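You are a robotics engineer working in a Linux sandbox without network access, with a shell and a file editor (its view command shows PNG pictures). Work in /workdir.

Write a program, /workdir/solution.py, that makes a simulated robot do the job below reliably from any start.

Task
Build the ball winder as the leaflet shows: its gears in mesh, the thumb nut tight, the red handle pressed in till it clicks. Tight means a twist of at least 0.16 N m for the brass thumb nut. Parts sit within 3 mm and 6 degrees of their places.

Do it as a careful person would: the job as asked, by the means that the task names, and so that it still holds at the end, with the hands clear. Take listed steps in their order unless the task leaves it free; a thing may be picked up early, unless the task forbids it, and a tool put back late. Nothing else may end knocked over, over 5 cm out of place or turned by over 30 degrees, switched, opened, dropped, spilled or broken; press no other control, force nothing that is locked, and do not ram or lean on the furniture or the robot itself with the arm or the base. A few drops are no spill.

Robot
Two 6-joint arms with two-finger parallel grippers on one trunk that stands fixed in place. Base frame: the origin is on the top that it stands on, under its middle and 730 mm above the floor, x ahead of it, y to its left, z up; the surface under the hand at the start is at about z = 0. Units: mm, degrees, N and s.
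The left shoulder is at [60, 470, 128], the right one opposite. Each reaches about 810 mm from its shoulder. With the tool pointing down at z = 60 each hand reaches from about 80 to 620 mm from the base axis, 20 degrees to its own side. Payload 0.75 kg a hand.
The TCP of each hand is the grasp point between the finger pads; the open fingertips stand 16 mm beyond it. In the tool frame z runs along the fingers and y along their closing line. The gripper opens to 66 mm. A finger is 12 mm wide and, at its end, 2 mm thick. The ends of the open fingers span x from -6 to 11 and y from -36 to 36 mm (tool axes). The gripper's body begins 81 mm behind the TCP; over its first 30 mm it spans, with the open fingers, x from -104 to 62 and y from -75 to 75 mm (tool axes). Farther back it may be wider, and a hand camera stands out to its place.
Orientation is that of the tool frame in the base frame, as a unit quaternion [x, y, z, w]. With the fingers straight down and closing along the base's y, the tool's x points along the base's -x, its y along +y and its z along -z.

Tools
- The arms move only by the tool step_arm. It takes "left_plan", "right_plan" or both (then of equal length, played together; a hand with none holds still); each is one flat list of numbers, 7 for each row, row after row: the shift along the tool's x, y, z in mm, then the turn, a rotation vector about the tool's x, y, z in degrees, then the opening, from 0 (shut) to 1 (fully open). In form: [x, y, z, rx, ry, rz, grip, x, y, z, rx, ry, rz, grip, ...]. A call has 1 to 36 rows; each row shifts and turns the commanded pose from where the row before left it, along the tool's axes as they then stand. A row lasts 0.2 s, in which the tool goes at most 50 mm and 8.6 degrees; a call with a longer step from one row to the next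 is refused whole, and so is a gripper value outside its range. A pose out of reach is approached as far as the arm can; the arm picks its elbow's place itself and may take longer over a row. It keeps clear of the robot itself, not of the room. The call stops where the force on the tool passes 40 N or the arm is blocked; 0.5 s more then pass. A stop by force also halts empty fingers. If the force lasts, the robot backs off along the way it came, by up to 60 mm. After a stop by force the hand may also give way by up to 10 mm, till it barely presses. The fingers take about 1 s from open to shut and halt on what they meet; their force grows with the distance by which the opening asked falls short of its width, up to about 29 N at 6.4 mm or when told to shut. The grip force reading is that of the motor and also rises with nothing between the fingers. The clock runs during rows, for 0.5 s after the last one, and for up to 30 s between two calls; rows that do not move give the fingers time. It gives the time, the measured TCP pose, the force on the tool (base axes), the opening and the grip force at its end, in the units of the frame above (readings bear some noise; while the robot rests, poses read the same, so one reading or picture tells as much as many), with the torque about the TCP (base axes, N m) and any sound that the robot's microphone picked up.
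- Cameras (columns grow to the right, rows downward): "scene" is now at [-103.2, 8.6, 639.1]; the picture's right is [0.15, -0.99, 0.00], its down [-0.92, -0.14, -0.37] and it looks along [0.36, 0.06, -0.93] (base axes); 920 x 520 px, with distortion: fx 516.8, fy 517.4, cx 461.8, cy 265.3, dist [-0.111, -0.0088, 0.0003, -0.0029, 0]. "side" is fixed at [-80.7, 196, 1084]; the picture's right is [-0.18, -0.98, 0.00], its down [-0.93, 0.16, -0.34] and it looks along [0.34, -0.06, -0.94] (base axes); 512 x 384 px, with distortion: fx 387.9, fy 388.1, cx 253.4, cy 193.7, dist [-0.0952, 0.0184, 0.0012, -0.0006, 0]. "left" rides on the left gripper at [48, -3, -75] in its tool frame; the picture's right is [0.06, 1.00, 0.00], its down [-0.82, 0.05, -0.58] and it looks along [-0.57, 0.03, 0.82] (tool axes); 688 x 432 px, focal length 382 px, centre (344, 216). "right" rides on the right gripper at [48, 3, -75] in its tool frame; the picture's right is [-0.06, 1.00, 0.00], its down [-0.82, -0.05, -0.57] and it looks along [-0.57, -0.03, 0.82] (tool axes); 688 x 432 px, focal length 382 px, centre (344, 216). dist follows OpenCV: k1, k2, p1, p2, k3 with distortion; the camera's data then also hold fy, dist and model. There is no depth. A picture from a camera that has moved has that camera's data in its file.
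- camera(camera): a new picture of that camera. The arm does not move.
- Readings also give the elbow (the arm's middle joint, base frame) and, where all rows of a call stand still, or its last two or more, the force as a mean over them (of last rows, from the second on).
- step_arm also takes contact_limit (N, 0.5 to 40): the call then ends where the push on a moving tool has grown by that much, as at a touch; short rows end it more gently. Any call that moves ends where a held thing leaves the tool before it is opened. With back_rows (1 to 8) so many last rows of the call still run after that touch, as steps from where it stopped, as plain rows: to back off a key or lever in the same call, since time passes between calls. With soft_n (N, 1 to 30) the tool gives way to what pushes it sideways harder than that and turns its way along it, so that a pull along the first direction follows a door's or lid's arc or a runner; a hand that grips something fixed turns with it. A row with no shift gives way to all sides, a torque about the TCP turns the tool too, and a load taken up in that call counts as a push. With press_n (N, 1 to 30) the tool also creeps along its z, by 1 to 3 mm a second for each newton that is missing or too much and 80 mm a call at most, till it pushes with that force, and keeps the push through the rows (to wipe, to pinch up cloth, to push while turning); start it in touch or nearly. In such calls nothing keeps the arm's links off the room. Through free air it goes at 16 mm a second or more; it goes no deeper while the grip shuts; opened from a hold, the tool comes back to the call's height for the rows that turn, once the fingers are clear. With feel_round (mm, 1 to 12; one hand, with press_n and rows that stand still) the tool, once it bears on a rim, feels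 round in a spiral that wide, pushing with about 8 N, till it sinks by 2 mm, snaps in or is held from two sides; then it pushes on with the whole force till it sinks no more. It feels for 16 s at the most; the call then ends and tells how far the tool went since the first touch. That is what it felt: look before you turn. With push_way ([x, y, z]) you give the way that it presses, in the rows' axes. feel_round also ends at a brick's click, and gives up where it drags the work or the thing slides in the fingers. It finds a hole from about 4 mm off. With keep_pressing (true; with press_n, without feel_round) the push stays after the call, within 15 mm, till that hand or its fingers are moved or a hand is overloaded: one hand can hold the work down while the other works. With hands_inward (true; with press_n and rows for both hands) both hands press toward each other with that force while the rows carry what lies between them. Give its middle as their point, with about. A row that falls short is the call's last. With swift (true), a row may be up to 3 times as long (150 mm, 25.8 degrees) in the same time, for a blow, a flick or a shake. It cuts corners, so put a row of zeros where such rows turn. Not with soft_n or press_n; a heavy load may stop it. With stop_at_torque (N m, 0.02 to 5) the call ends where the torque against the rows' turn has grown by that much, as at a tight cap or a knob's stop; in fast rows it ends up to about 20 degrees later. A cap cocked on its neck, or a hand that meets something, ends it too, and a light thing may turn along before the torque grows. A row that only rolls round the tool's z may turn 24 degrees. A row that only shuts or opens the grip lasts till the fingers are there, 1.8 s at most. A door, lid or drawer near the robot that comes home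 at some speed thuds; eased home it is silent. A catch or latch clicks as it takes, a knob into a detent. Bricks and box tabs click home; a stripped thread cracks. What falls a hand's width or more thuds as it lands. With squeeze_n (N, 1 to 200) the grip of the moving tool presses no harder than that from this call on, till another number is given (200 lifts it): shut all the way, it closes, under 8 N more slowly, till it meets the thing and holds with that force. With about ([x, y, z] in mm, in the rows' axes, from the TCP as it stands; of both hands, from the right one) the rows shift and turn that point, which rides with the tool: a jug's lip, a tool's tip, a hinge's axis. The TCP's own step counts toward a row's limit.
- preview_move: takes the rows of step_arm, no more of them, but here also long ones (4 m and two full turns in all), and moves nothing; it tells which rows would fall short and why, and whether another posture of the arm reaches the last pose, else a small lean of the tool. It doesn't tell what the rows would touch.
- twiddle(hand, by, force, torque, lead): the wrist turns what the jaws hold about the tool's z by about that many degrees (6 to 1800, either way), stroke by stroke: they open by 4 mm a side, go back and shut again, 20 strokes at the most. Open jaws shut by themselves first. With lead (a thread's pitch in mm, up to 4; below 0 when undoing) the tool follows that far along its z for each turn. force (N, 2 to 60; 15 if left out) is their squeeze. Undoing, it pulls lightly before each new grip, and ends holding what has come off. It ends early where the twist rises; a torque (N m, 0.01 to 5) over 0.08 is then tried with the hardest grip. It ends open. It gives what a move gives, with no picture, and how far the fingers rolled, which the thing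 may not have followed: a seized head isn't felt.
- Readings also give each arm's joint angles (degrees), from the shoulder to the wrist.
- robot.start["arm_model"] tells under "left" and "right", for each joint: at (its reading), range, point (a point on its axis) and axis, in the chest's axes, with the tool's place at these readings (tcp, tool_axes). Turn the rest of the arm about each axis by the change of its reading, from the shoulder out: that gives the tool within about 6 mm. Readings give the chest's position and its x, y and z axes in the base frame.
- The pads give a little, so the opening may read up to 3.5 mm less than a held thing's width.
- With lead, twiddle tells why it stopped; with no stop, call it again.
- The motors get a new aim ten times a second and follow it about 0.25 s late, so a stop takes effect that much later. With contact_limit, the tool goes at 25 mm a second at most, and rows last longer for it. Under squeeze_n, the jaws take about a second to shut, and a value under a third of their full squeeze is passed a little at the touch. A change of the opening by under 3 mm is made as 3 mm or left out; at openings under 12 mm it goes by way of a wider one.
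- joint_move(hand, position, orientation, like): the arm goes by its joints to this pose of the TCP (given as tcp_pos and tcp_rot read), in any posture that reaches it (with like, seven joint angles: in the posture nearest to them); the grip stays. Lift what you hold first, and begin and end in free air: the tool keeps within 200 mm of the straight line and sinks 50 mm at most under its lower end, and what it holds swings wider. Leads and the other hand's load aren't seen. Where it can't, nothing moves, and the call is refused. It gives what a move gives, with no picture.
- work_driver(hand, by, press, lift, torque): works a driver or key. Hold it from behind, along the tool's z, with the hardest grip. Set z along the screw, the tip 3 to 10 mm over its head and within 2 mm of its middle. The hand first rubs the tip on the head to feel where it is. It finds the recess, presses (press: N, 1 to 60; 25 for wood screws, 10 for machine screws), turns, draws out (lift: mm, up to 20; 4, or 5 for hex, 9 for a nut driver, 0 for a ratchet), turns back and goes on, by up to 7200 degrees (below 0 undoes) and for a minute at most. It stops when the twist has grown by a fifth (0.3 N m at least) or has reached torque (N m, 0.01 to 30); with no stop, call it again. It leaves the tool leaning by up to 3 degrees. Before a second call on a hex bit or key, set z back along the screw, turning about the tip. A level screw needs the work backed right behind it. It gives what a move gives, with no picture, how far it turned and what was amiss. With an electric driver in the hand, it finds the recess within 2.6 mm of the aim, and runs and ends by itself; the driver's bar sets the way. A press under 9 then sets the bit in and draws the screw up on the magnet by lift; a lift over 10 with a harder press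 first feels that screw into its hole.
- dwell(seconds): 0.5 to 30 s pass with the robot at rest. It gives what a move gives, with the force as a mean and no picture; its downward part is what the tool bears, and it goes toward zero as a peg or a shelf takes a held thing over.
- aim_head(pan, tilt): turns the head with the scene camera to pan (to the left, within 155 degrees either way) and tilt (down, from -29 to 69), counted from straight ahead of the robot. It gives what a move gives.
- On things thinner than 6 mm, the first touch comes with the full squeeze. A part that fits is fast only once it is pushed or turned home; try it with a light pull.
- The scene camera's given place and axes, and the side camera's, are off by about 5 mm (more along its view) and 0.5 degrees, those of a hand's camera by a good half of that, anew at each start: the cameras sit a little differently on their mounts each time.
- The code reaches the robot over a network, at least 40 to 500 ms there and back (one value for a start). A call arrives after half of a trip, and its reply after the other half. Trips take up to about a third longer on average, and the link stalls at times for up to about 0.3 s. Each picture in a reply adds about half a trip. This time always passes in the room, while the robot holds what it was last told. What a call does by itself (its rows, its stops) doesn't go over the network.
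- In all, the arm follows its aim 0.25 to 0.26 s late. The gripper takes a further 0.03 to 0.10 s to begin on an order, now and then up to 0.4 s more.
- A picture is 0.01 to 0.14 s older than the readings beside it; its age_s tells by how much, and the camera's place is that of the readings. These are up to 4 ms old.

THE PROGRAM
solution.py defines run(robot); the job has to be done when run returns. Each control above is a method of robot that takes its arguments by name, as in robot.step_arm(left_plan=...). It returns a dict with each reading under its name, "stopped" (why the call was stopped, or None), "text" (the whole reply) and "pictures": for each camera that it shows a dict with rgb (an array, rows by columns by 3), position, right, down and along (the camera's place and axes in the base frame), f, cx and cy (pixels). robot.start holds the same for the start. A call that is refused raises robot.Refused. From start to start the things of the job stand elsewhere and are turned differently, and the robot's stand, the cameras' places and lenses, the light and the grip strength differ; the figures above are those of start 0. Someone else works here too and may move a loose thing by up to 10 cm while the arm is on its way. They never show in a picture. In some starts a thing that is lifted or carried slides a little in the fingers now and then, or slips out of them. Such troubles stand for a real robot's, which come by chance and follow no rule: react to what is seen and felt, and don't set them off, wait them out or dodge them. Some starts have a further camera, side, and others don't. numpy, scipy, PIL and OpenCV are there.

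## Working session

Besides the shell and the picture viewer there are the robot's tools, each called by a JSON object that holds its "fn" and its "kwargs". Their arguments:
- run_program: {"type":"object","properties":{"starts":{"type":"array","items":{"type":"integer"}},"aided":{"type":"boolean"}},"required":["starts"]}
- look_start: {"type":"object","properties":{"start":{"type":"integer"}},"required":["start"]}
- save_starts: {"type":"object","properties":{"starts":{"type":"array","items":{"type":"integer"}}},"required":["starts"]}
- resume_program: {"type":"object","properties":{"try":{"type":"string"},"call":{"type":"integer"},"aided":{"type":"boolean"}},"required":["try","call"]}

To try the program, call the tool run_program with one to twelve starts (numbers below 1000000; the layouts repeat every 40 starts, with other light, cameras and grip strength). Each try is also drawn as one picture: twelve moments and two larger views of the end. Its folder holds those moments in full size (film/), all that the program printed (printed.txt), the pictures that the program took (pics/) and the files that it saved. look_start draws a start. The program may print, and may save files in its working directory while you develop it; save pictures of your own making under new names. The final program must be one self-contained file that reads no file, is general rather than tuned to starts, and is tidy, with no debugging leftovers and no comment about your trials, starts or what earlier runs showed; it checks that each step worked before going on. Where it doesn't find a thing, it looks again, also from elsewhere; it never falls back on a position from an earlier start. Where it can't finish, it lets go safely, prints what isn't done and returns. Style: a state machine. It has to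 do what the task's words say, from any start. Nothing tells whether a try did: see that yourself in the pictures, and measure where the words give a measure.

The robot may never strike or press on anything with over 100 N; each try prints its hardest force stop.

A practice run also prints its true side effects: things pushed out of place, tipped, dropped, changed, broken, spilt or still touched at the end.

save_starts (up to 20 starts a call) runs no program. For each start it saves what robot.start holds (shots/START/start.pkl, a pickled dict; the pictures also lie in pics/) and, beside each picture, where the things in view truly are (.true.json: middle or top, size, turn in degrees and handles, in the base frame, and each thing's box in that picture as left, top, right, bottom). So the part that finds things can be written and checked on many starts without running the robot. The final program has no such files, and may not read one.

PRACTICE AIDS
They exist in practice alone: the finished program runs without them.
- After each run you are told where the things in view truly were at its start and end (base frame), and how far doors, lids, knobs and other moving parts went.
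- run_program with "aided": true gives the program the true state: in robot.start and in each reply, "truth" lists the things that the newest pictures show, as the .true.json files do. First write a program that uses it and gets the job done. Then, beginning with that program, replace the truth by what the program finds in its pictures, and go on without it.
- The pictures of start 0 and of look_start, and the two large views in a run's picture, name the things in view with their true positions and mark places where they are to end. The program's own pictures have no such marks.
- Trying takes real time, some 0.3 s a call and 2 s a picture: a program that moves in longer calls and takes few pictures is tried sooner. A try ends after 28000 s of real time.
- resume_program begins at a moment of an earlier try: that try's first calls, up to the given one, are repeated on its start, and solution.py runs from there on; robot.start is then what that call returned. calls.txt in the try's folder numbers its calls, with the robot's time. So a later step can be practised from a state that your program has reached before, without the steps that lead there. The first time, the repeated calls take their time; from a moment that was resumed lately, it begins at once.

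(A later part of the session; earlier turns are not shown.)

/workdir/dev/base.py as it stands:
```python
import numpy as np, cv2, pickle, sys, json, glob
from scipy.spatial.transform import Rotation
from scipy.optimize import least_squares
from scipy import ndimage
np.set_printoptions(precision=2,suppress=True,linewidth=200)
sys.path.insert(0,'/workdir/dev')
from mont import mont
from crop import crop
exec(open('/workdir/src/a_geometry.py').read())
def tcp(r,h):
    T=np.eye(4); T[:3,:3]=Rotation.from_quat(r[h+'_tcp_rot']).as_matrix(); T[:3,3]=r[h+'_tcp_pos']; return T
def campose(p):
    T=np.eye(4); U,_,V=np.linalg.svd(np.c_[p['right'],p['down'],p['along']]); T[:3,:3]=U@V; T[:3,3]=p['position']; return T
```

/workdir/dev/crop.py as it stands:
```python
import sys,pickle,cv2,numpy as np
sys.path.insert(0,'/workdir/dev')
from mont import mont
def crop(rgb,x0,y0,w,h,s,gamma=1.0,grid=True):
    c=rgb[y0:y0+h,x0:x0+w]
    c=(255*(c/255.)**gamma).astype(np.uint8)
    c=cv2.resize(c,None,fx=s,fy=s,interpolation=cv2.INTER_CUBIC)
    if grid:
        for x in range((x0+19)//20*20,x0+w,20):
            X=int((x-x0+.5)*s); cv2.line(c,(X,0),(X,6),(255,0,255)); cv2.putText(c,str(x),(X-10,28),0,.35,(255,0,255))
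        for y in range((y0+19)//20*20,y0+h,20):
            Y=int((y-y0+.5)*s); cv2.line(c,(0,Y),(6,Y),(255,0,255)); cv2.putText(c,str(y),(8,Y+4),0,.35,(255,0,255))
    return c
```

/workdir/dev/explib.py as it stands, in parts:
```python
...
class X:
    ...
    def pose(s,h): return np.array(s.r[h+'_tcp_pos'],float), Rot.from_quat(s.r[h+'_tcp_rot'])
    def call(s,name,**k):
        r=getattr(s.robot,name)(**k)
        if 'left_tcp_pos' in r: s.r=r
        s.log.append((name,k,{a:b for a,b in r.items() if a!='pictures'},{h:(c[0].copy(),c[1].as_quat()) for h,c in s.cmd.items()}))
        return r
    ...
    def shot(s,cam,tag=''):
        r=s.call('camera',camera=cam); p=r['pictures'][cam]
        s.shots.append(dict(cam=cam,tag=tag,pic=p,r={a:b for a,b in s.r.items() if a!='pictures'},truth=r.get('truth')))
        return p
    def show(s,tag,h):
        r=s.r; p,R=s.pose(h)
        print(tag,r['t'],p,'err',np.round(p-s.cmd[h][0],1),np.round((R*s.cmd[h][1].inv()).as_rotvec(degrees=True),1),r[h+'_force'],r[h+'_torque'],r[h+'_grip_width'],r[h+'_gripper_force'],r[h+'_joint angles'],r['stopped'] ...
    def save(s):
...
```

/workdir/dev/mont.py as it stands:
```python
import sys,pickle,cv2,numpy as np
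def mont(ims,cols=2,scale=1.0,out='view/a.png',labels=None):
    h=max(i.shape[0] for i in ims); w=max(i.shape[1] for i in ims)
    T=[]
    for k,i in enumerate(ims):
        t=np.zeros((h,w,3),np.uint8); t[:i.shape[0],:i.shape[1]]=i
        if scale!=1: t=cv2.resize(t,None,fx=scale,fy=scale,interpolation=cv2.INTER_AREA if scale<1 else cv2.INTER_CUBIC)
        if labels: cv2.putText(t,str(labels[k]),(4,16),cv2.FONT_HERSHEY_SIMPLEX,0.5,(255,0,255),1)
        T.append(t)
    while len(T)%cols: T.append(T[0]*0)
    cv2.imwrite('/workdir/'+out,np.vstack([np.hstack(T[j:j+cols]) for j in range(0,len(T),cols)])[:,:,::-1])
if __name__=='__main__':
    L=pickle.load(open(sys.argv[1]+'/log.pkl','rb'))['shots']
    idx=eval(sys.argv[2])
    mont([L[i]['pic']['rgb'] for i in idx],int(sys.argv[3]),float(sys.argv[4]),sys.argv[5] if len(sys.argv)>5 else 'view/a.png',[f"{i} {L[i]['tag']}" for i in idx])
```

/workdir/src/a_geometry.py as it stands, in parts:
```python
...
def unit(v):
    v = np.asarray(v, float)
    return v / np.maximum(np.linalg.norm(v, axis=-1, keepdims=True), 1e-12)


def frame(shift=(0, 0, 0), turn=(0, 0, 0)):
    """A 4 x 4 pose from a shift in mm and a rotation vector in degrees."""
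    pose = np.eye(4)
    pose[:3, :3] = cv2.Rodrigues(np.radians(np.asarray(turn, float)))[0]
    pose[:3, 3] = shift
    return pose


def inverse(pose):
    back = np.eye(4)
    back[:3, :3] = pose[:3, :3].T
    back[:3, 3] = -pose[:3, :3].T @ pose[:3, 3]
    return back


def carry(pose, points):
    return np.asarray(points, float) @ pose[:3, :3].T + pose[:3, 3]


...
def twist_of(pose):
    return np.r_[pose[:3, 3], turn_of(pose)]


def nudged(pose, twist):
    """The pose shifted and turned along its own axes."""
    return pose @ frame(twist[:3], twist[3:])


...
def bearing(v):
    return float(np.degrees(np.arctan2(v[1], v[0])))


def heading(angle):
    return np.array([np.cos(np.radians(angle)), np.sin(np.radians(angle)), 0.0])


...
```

View /workdir/view/a.png

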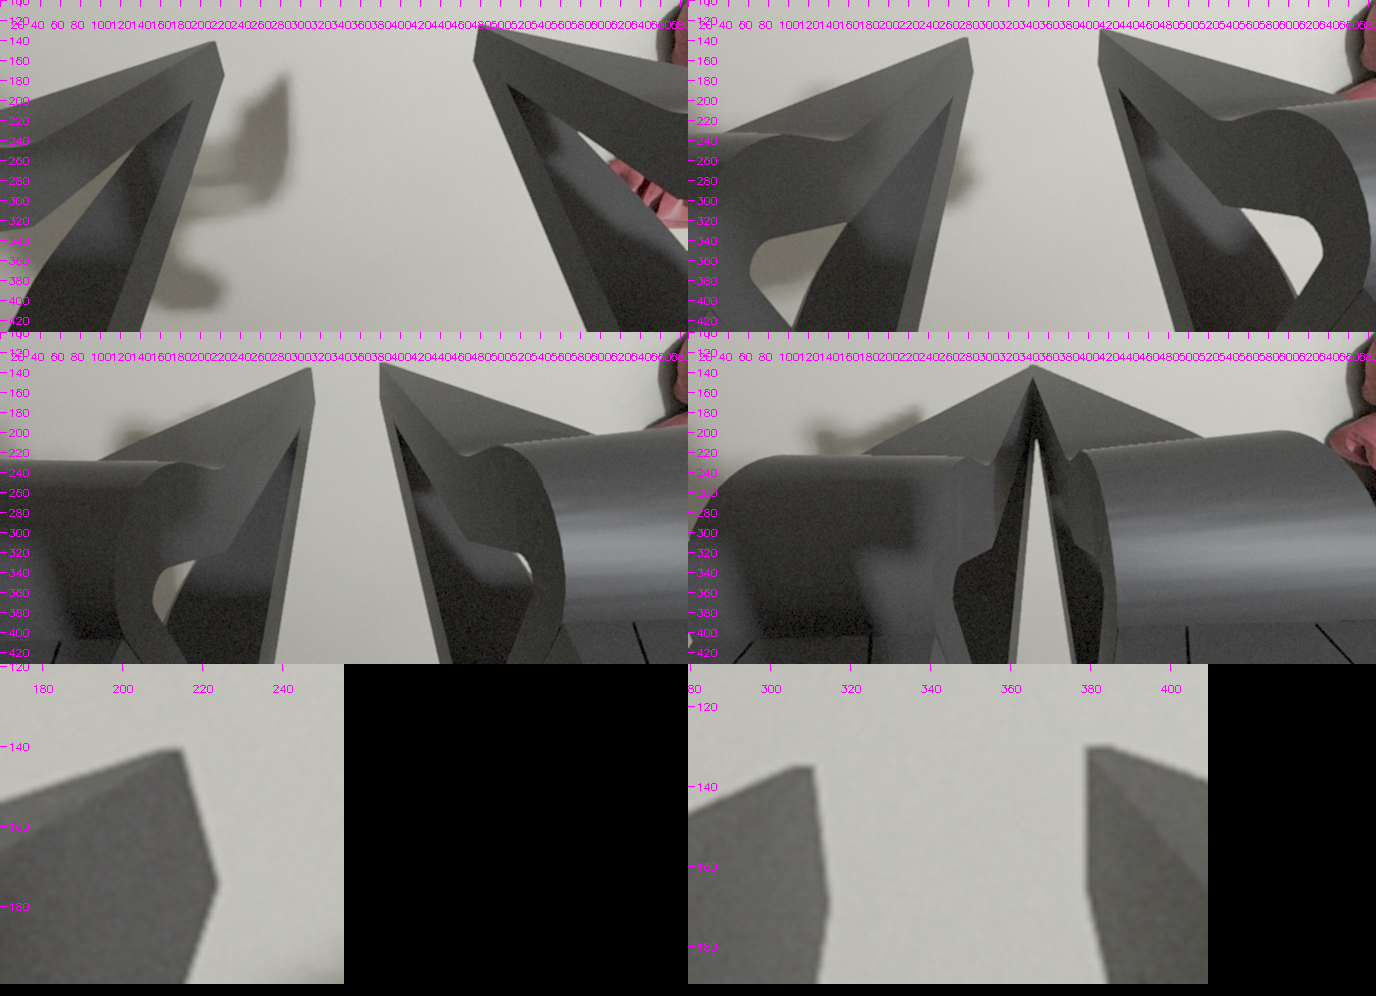

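```bash
cd /workdir; cat > src/b_edges.py <<'EOF'
# ---------------------------------------------------------------- outlines
# An outline is an array with a row for each sample of an edge: its point, its
# direction, the way out of the face, and the face's colour against what is
# beside it (all zero: any contrast will do).

ANY = (0.0, 0.0, 0.0)
DARK = (-0.58, -0.58, -0.58)
LIGHT = (0.58, 0.58, 0.58)
WARM = (0.62, 0.15, -0.77)
TEAL = (-0.82, 0.38, 0.44)
RED = (0.82, -0.41, -0.41)


def samples(points, along, out, tone):
    return np.hstack([np.broadcast_to(np.asarray(column, float), np.shape(points))
                      for column in (points, along, out, tone)])


def line(a, b, out, tone, step=4.0):
    a, b = np.asarray(a, float), np.asarray(b, float)
    count = max(int(np.linalg.norm(b - a) / step), 1)
    share = (np.arange(count)[:, None] + 0.5) / count
    return samples(a + share * (b - a), unit(b - a), out, tone)


def ring(centre, radius, tone, count=24):
    angle = np.arange(count) * 2 * np.pi / count
    out = np.c_[np.cos(angle), np.sin(angle), 0 * angle]
    return samples(np.asarray(centre, float) + radius * out, np.cross(UP, out), out, tone)


def rectangle(half_x, half_y, z, tone, step=4.0):
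    corners = np.array([[half_x, half_y, z], [-half_x, half_y, z],
                        [-half_x, -half_y, z], [half_x, -half_y, z]])
    return np.vstack([line(a, b, unit(np.cross(b - a, UP)), tone, step)
                      for a, b in zip(corners, np.roll(corners, -1, 0))])


def flanks(eye, low, high, tone, step=3.0, axis=(0.0, 0.0)):
    """The two outlines of a cone from low to high, each (radius, z), seen from eye."""
    (r0, z0), (r1, z1) = low, high
    foot = np.array([axis[0], axis[1], 0.0])
    eye = eye - foot
    radius = r0 + (r1 - r0) * (eye[2] - z0) / (z1 - z0)
    distance = np.hypot(eye[0], eye[1])
    if abs(radius) > 0.9 * distance:
        return np.zeros((0, 12))
    spread = np.degrees(np.arccos(radius / distance))
    outs = [heading(bearing(eye) + side * spread) for side in (-1, 1)]
    return np.vstack([line(foot + r0 * out + z0 * UP, foot + r1 * out + z1 * UP, out, tone, step)
                      for out in outs])


def moved(pose, outline):
    turned = outline[:, :9].reshape(-1, 3, 3) @ pose[:3, :3].T
    turned[:, 0] += pose[:3, 3]
    return np.hstack([turned.reshape(-1, 9), outline[:, 9:]])


class Shot:
    """A picture with its lens; `blocked` marks the pixels that the fingers cover."""

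    def __init__(self, picture):
        self.rgb = cv2.GaussianBlur(picture["rgb"].astype(np.float32), (0, 0), 0.7)
        self.height, self.width = self.rgb.shape[:2]
        self.focal = np.array([picture["f"], picture.get("fy", picture["f"])], float)
        self.centre = np.array([picture["cx"], picture["cy"]], float) - 0.5
        self.dist = np.asarray(picture.get("dist", np.zeros(5)), float)
        u, _, v = np.linalg.svd(np.c_[picture["right"], picture["down"], picture["along"]])
        self.pose = frame(picture["position"])
        self.pose[:3, :3] = u @ v
        self.blocked = np.zeros((self.height, self.width), np.uint8)

    def project(self, points):
        """Pixels of points given in the camera's own frame."""
        flat = points[..., :2] / np.maximum(points[..., 2:], 5.0)
        if self.dist.any():
            k1, k2, p1, p2, k3 = self.dist
            x, y = flat[..., 0], flat[..., 1]
            r2 = np.minimum(x * x + y * y, 1.6)
            gain = 1 + r2 * (k1 + r2 * (k2 + r2 * k3))
            flat = np.stack([x * gain + 2 * p1 * x * y + p2 * (r2 + 2 * x * x),
                             y * gain + p1 * (r2 + 2 * y * y) + 2 * p2 * x * y], -1)
        return flat * self.focal + self.centre

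    def pixels(self, points):
        return self.project(carry(inverse(self.pose), points))

    def rays(self, pixels):
        flat = (np.asarray(pixels, float).reshape(-1, 1, 2) - self.centre) / self.focal
        flat = cv2.undistortPoints(flat, np.eye(3), self.dist).reshape(-1, 2)
        return np.c_[flat, np.ones(len(flat))] @ self.pose[:3, :3].T

    def on_level(self, pixels, z):
        rays, eye = self.rays(pixels), self.pose[:3, 3]
        return eye + rays * ((z - eye[2]) / np.minimum(rays[:, 2], -0.05))[:, None]

    def sees(self, points, margin=3):
        u, v = np.round(self.project(points)).astype(int).T
        seen = ((points[:, 2] > 20) & (u >= margin) & (u < self.width - margin)
                & (v >= margin) & (v < self.height - margin))
        seen[seen] = self.blocked[v[seen], u[seen]] == 0
        return seen

    def colours(self, pixels):
        grid = pixels.reshape(len(pixels), -1, 2).astype(np.float32)
        found = cv2.remap(self.rgb, grid, None, cv2.INTER_LINEAR, borderMode=cv2.BORDER_REPLICATE)
        return found.reshape(pixels.shape[:-1] + (3,))

    def across(self, outline):
        """Pixels of an outline (camera frame), with the normals that point out of its faces."""
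        at = self.project(outline[:, :3])
        along = unit(self.project(outline[:, :3] + 0.1 * outline[:, 3:6]) - at)
        out = self.project(outline[:, :3] + 0.1 * outline[:, 6:9]) - at
        normal = np.c_[along[:, 1], -along[:, 0]]
        return at, normal * np.where(np.sum(normal * out, 1) < 0, -1, 1)[:, None]

    def contrast(self, outline, reach):
        """How well each offset along the normals shows the edge, and the colour steps there."""
        at, normal = self.across(outline)
        steps = np.arange(-reach - 2, reach + 3)[None, :, None]
        track = at[:, None] + steps * normal[:, None]
        side = np.c_[-normal[:, 1], normal[:, 0]][:, None]
        colour = sum(self.colours(track + k * side) for k in (-1.3, 0, 1.3)) / 3
        level = np.log(colour + 10)
        rise = level[:, :-2] - level[:, 2:]
        tone = outline[:, None, 9:]
        score = np.where(tone.any(2), np.sum(rise * tone, 2), 0.6 * np.linalg.norm(rise, axis=2))
        return at, normal, score, colour[:, :-2] - colour[:, 2:]

    def seek(self, outline, reach):
        """For each sample: the nearest edge's pixel, the normal, and how clear it is (0 to 1)."""
        at, normal, score, steps = self.contrast(outline, reach)
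        rows = np.arange(len(at))
        offsets = np.arange(-reach, reach + 1)
        peaks = (score[:, 1:-1] >= score[:, :-2]) & (score[:, 1:-1] >= score[:, 2:])
        best = np.argmax(score[:, 1:-1] * peaks * np.exp(-0.5 * (offsets / (0.7 * reach)) ** 2), 1) + 1
        clear = np.clip((score[rows, best] - 0.025) / 0.06, 0, 1) * peaks[rows, best - 1]
        slope = np.sum(steps * unit(steps[rows, best])[:, None], 2)
        near = np.clip(best[:, None] + np.arange(-1, 2), 1, 2 * reach + 1)
        best = near[rows, np.argmax(slope[rows[:, None], near], 1)]
        before, top, after = (slope[rows, best + k] for k in (-1, 0, 1))
        fine = np.clip(0.5 * (after - before) / np.maximum(2 * top - before - after, 1e-3), -0.7, 0.7)
        return at + (best - reach - 1 + fine)[:, None] * normal, normal, clear
EOF
cat >> dev/base.py <<'EOF'
UP=np.array([0,0,1.])
exec(open('/workdir/src/b_edges.py').read())
def draw(rgb,shot,outl,col=(0,255,0),s=1,gamma=1.0):
    im=rgb
    uv=shot.project(outl[:,:3])
    for u,v in uv:
        if -50<u<2000 and -50<v<2000: cv2.circle(im,(int(((u+.5)*s-.5)*16),int(((v+.5)*s-.5)*16)),14,col,-1,cv2.LINE_AA,4)
    return im
def big(rgb,s=1,gamma=.75):
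    return cv2.resize((255*(rgb/255.)**gamma).astype(np.uint8),None,fx=s,fy=s,interpolation=cv2.INTER_CUBIC)
EOF
cat > dev/cal_finger.py <<'EOF'
exec(open('/workdir/dev/base.py').read())
from scipy.sparse import lil_matrix
NOM={'left':frame([47.06,-3.72,-75.07],[-28.08,-26.42,83.64]),'right':frame([47.67,3.1,-75.59],[-26.84,-28.51,90.21])}
M=pickle.load(open('runs/005_start0/log.pkl','rb'))['shots']
V=[]
for s in M[:10]:
    if s['r'][s['cam']+'_grip_width']>5: V.append((Shot(s['pic']),s['cam'],s['r'][s['cam']+'_grip_width'],(0,s['cam']),s['pic']['rgb']))
for i in range(1,40):
    s=pickle.load(open(f'shots/{i}/start.pkl','rb'))
    for h in ('left','right'): V.append((Shot(s['pictures'][h]),h,66.,(i,h),s['pictures'][h]['rgb']))
keys=sorted(set(v[3] for v in V))
def model(g,w):
    A=np.array([g[0],g[1],g[2]]);B=np.array([g[3],g[4],g[5]]);C=np.array([g[6],g[7],-40]);D=np.array([g[0],g[8],g[2]]);E=np.array([g[9],g[10],-25.])
    o=[]
    for sg in (1,-1):
        f=lambda P:np.array([P[0],sg*(P[1]+w/2),P[2]])
        def ln(a,b,n,out,lo=0.1,hi=.9):
            t=np.linspace(lo,hi,n)[:,None]; return samples(f(a)+t*(f(b)-f(a)),unit(f(b)-f(a)),out,DARK)
        o+=[ln(A,B,8,[0,-sg,0],.15,.85),ln(B,C,24,[0,-sg,0],.03,1),ln(D,E,20,[1,0,.5],.03,1)]
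    return np.vstack(o)
g=np.array([9,0,16,-3,0,14,-19,4,1.5,22,14.])
x=np.r_[g,np.zeros(6*len(keys))]
def cam(x,v): k=11+6*keys.index(v[3]); return inverse(nudged(NOM[v[1]],x[k:k+6]))
for reach in (30,20,12,8,4,3,2):
    A=[]
    for v in V:
        o=moved(cam(x,v),model(x,v[2])); q,n,c=v[0].seek(o,reach); c*=v[0].sees(o[:,:3]); A.append((q,n,c))
    def res(x):
        r=[np.sum((v[0].project(carry(cam(x,v),model(x,v[2])[:,:3]))-q)*n,1)*c for v,(q,n,c) in zip(V,A)]
        return np.r_[np.concatenate(r),(x[11:].reshape(-1,6)/[2,2,2,.35,.35,.35]).ravel()*.5]
    n=len(A[0][2]); S=lil_matrix((n*len(V)+6*len(keys),len(x)))
    for i,v in enumerate(V):
        k=11+6*keys.index(v[3]); S[i*n:i*n+n,:11]=1; S[i*n:i*n+n,k:k+6]=1
    for j in range(6*len(keys)): S[n*len(V)+j,11+j]=1
    so=least_squares(res,x,jac_sparsity=S,loss='cauchy',f_scale=max(.7,reach/4),max_nfev=12,x_scale='jac'); x=so.x
    print(reach,x[:11],np.median(abs(so.fun[:n*len(V)])))
X=x[11:].reshape(-1,6); print(X.mean(0),X.std(0)); print(X[:12])
ims=[draw(big(v[4]),v[0],moved(cam(x,v),model(x,v[2]))) for v in [V[i] for i in (0,2,3,7,10,11)]]
mont(ims,3)
pickle.dump((keys,X),open('dev/mounts.pkl','wb'))
EOF
python3 dev/cal_finger.py
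```

```text
30 [  8.8   -0.45  15.81  -2.37   0.15  14.84 -18.64   4.22   0.44  20.92   7.65] 2.133603679255603
20 [  9.06  -0.58  16.47  -1.84   0.21  16.5  -18.62   4.24   1.62  20.75   7.33] 0.9600927671726668
12 [  8.94  -0.09  16.52  -1.24   0.07  17.22 -18.7    4.23   1.7   20.68   7.26] 0.464421734597964
8 [  8.98  -0.01  16.5   -1.23   0.17  17.34 -18.64   4.23   1.84  20.7    7.37] 0.3656185799015298
4 [  8.97  -0.01  16.52  -1.23   0.18  17.29 -18.64   4.23   1.92  20.67   7.41] 0.2801853035558411
3 [  8.96   0.01  16.55  -1.22   0.2   17.29 -18.64   4.23   2.01  20.66   7.47] 0.24123261927016515
2 [  8.96   0.01  16.55  -1.21   0.21  17.28 -18.64   4.23   2.03  20.65   7.5 ] 0.20748882233775973
[ 0.11 -0.43 -0.7   0.23  0.09 -0.09] [1.81 0.84 3.42 0.48 0.44 0.47]
[[-0.65 -0.77  0.66  0.75 -0.37 -0.2 ]
 [-0.55  0.04  1.93  0.28 -0.33  0.23]
 [-0.98 -0.62 -3.3   0.21 -0.24 -0.51]
 [ 1.42  0.26 -4.41 -0.18  0.6   0.12]
 [ 1.08  1.21 -2.98 -0.74  0.52  0.02]
 [ 1.33 -0.31 -6.39  0.24  0.52 -0.22]
 [ 0.34 -0.13 -0.94  0.12  0.34  0.05]
 [ 1.72 -0.21 -1.53  0.25  0.79  0.13]
 [-0.31  0.04 -0.81 -0.11 -0.   -0.13]
 [-1.43 -0.17 -1.45  0.09 -0.65  0.01]
 [ 0.72  0.65 -4.01 -0.19  0.39 -0.06]
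 [ 1.13  0.04  1.43 -0.02  0.41  0.25]]
```

View /workdir/view/a.png

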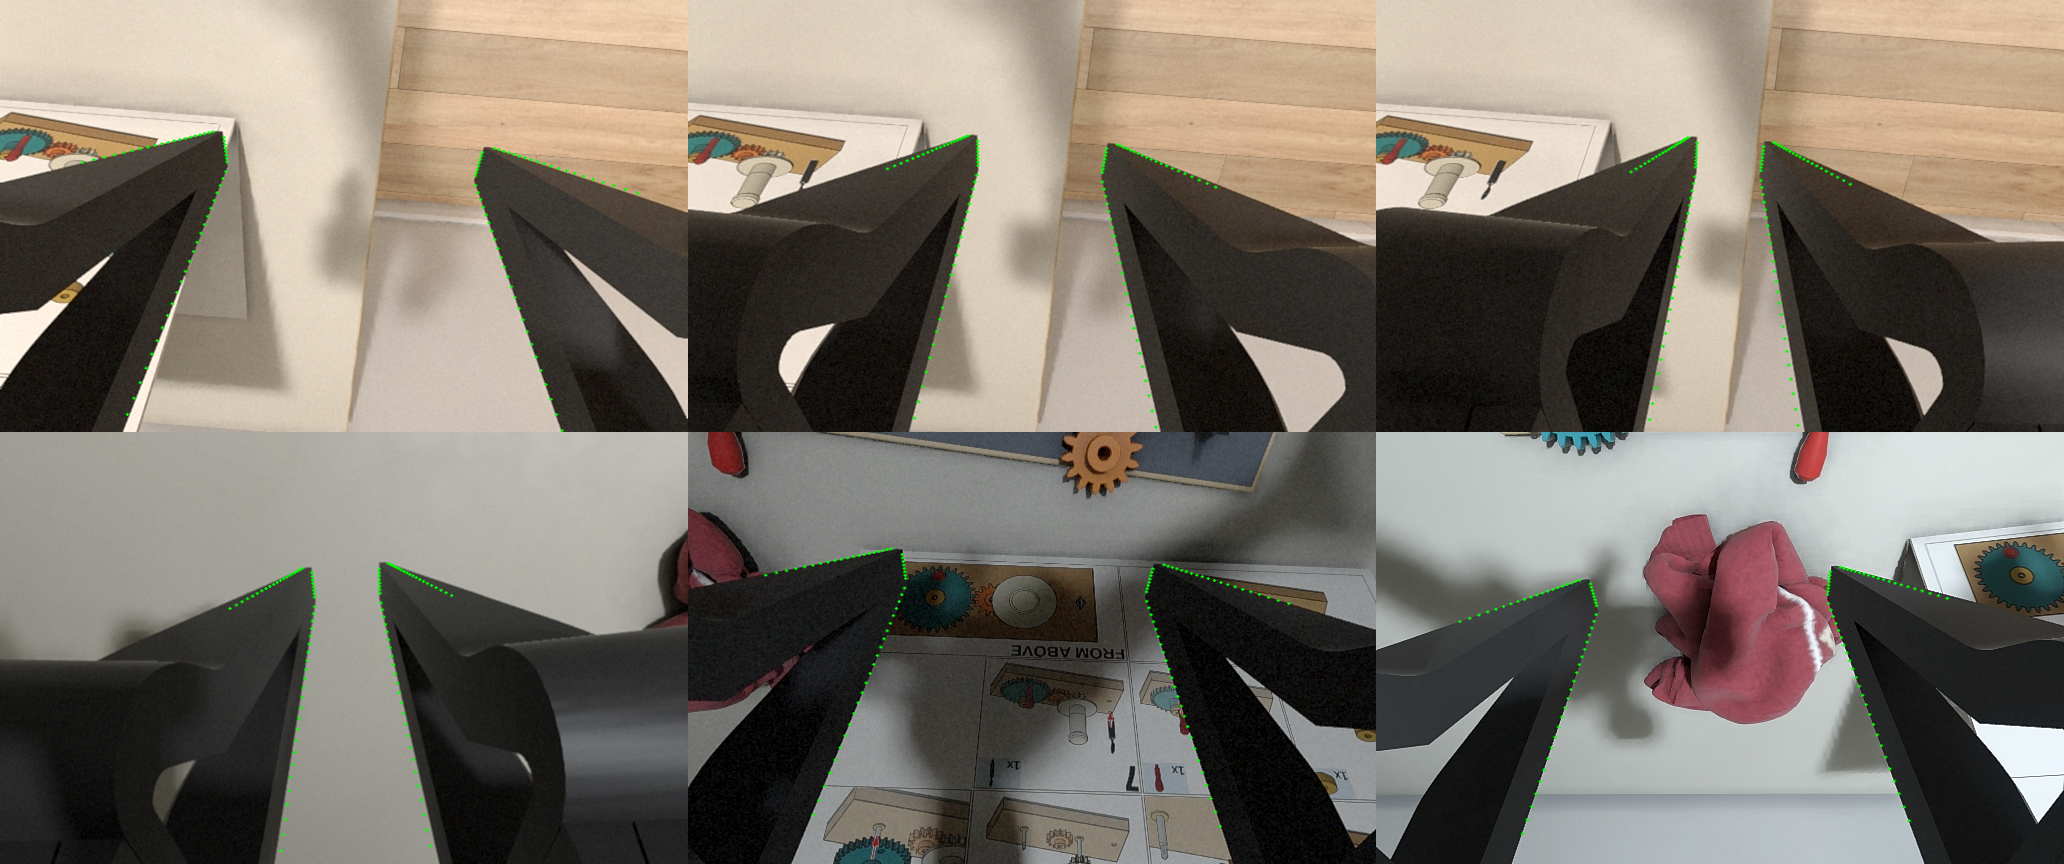

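```bash
cd /workdir; sed -i 's/^g=np.array.*/g=np.array([9,0,16.5,-1.2,0.2,17,-18.6,4.2,2,24,16.])/; s/c\*=v\[0\].sees(o\[:,:3\]);/c*=v[0].sees(o[:,:3])*(3 if v[3][0]==0 else 1);/; s/for reach in (30,20,12,8,4,3,2)/for reach in (30,30,20,20,12,8,4,3,2,2)/; s/\[2,2,2,.35,.35,.35\]/[1.5,1.5,3.5,.3,.3,.3]/; s/max_nfev=12,x_scale=.jac./max_nfev=25,x_scale="jac",tr_options=dict(atol=1e-10,btol=1e-10,maxiter=1000)/' dev/cal_finger.py; time python3 dev/cal_finger.py
```

```text
30 [  8.54  -0.1   15.6   -0.87   0.35  17.51 -19.04   4.89  11.77  21.71   0.97] 1.2249977914859227
30 [  7.7    0.33  17.01  -0.02  -0.    16.31 -19.65   5.42  10.39  21.68   4.08] 0.5801264920708629
20 [  8.27   0.21  16.52   0.07  -0.    16.16 -19.92   5.52   7.88  21.03   7.86] 0.35465807409170497
20 [  8.88   0.21  16.41   0.1    0.    16.21 -19.94   5.56   5.52  20.11  12.14] 0.2988603023851423
12 [  9.69   0.15  16.1    0.28  -0.01  15.98 -19.99   5.61   3.22  19.05  16.58] 0.16501817744040603
8 [ 10.11   0.09  15.77   0.38  -0.01  15.78 -19.95   5.63   2.22  18.46  18.99] 0.11825603392644701
4 [ 10.16   0.07  15.65   0.39  -0.01  15.61 -19.96   5.64   2.1   18.34  19.41] 0.0871533087944419
3 [ 10.16   0.07  15.64   0.4   -0.01  15.56 -19.97   5.64   2.1   18.33  19.45] 0.08034868631814025
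2 [ 10.16   0.07  15.63   0.4   -0.02  15.54 -19.97   5.65   2.08  18.32  19.48] 0.07590418998962487
2 [ 10.16   0.07  15.63   0.4   -0.02  15.53 -19.97   5.65   2.08  18.31  19.49] 0.07526193089709945
[-0.26 -1.04 -1.79  0.17  0.35 -0.25] [3.65 1.9  3.64 0.36 1.41 0.99]
[[ -1.48  -2.13  -0.86   0.26   0.13  -0.11]
 [ -0.53  -0.78   0.26   0.09  -0.38   0.14]
 [-11.42   4.85  -7.1    1.44   4.79  -3.66]
 [  2.36   0.43  -6.1    0.18   0.08   0.05]
 [  1.46   2.18  -4.98   0.02   0.32   0.08]
 [  2.8   -0.94  -7.94   0.16  -0.26  -0.2 ]
 [ -0.13  -0.09  -2.62   0.39   0.64   0.21]
 [  3.83  -0.66  -2.9    0.3   -0.36  -0.12]
 [ -1.05   0.02  -2.47   0.11   0.46   0.06]
 [ -2.3   -0.67  -3.06   0.06  -0.22  -0.08]
 [  1.43   1.15  -5.82   0.35   0.05   0.08]
 [  2.22   0.27  -0.15   0.36  -0.23   0.1 ]]
real	1m37.445s
user	1m36.694s
sys	0m0.477s
```

View /workdir/view/a.png

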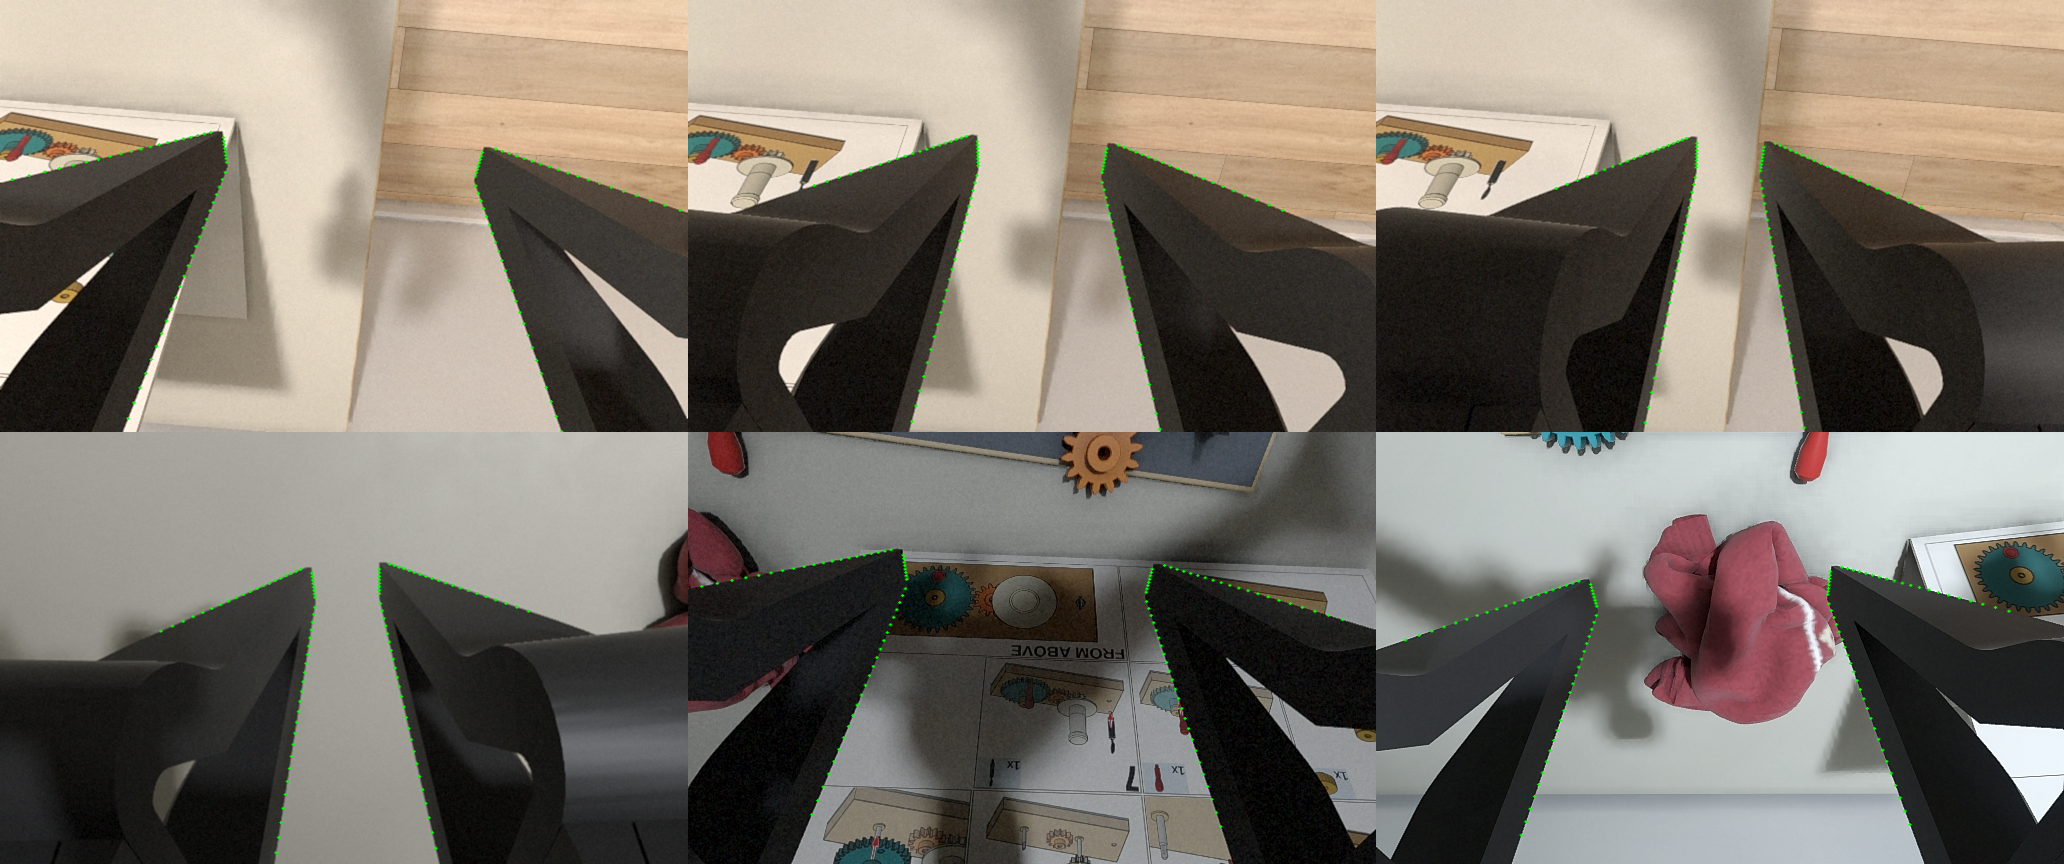

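```bash
cd /workdir; python3 -c "
exec(open('dev/base.py').read())
keys,X=pickle.load(open('dev/mounts.pkl','rb'))
NOM={'left':frame([47.06,-3.72,-75.07],[-28.08,-26.42,83.64]),'right':frame([47.67,3.1,-75.59],[-26.84,-28.51,90.21])}
ok=np.abs(X[:,3:]-np.median(X[:,3:],0)).max(1)<1.0
print(ok.sum(),X[ok].mean(0),X[ok].std(0))
G={}
for h in NOM:
    m=np.array([k[1]==h for k in keys])&ok
    print(h,X[m].mean(0)); G[h]=twist_of(NOM[h]@inverse(nudged(NOM[h],X[m].mean(0)))); print(G[h])
g=frame(*np.split((G['left']+G['right'])/2,2))
print(carry(g,[[10.16,0,15.63],[.4,0,15.53],[-19.97,5.65,-40],[10.16,2.08,15.63],[18.31,19.49,-25]]))
s=pickle.load(open('shots/0/start.pkl','rb')); S=Shot(s['pictures']['scene'])
print(S.on_level([[438,253],[472,257],[534,266],[380,244],[356,287],[582,322],[588,231],[375,203]],33))
print(S.on_level([[343,170],[297,172],[356,181],[359,162],[303,154]],27))
print(S.on_level([[247,279],[699,349],[698,197]],9))
"

```

```text
68 [ 0.57 -1.06 -2.    0.11  0.    0.  ] [1.74 1.6  3.44 0.16 0.29 0.16]
left [ 0.49 -1.38 -1.56  0.12  0.22 -0.04]
[-2.23 -0.7   0.38  0.15 -0.13  0.16]
right [ 0.66 -0.73 -2.46  0.1  -0.23  0.05]
[-2.13 -0.43  1.51 -0.15 -0.11 -0.17]
[[  7.95  -0.56  16.6 ]
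 [ -1.81  -0.56  16.48]
 [-22.06   5.09 -39.09]
 [  7.95   1.52  16.6 ]
 [ 16.19  18.93 -24.02]]
[[ 143.65   76.34   33.  ]
 [ 144.76   32.82   33.  ]
 [ 144.51  -46.41   33.  ]
 [ 144.76  152.01   33.  ]
 [  83.14  169.51   33.  ]
 [  80.58 -112.13   33.  ]
 [ 204.06 -111.79   33.  ]
 [ 201.93  171.1    33.  ]]
[[249.01 227.95  27.  ]
 [236.86 291.28  27.  ]
 [234.45 205.92  27.  ]
 [264.87 208.84  27.  ]
 [266.75 290.99  27.  ]]
[[  78.99  322.08    9.  ]
 [  73.96 -269.89    9.  ]
 [ 295.36 -272.53    9.  ]]
```

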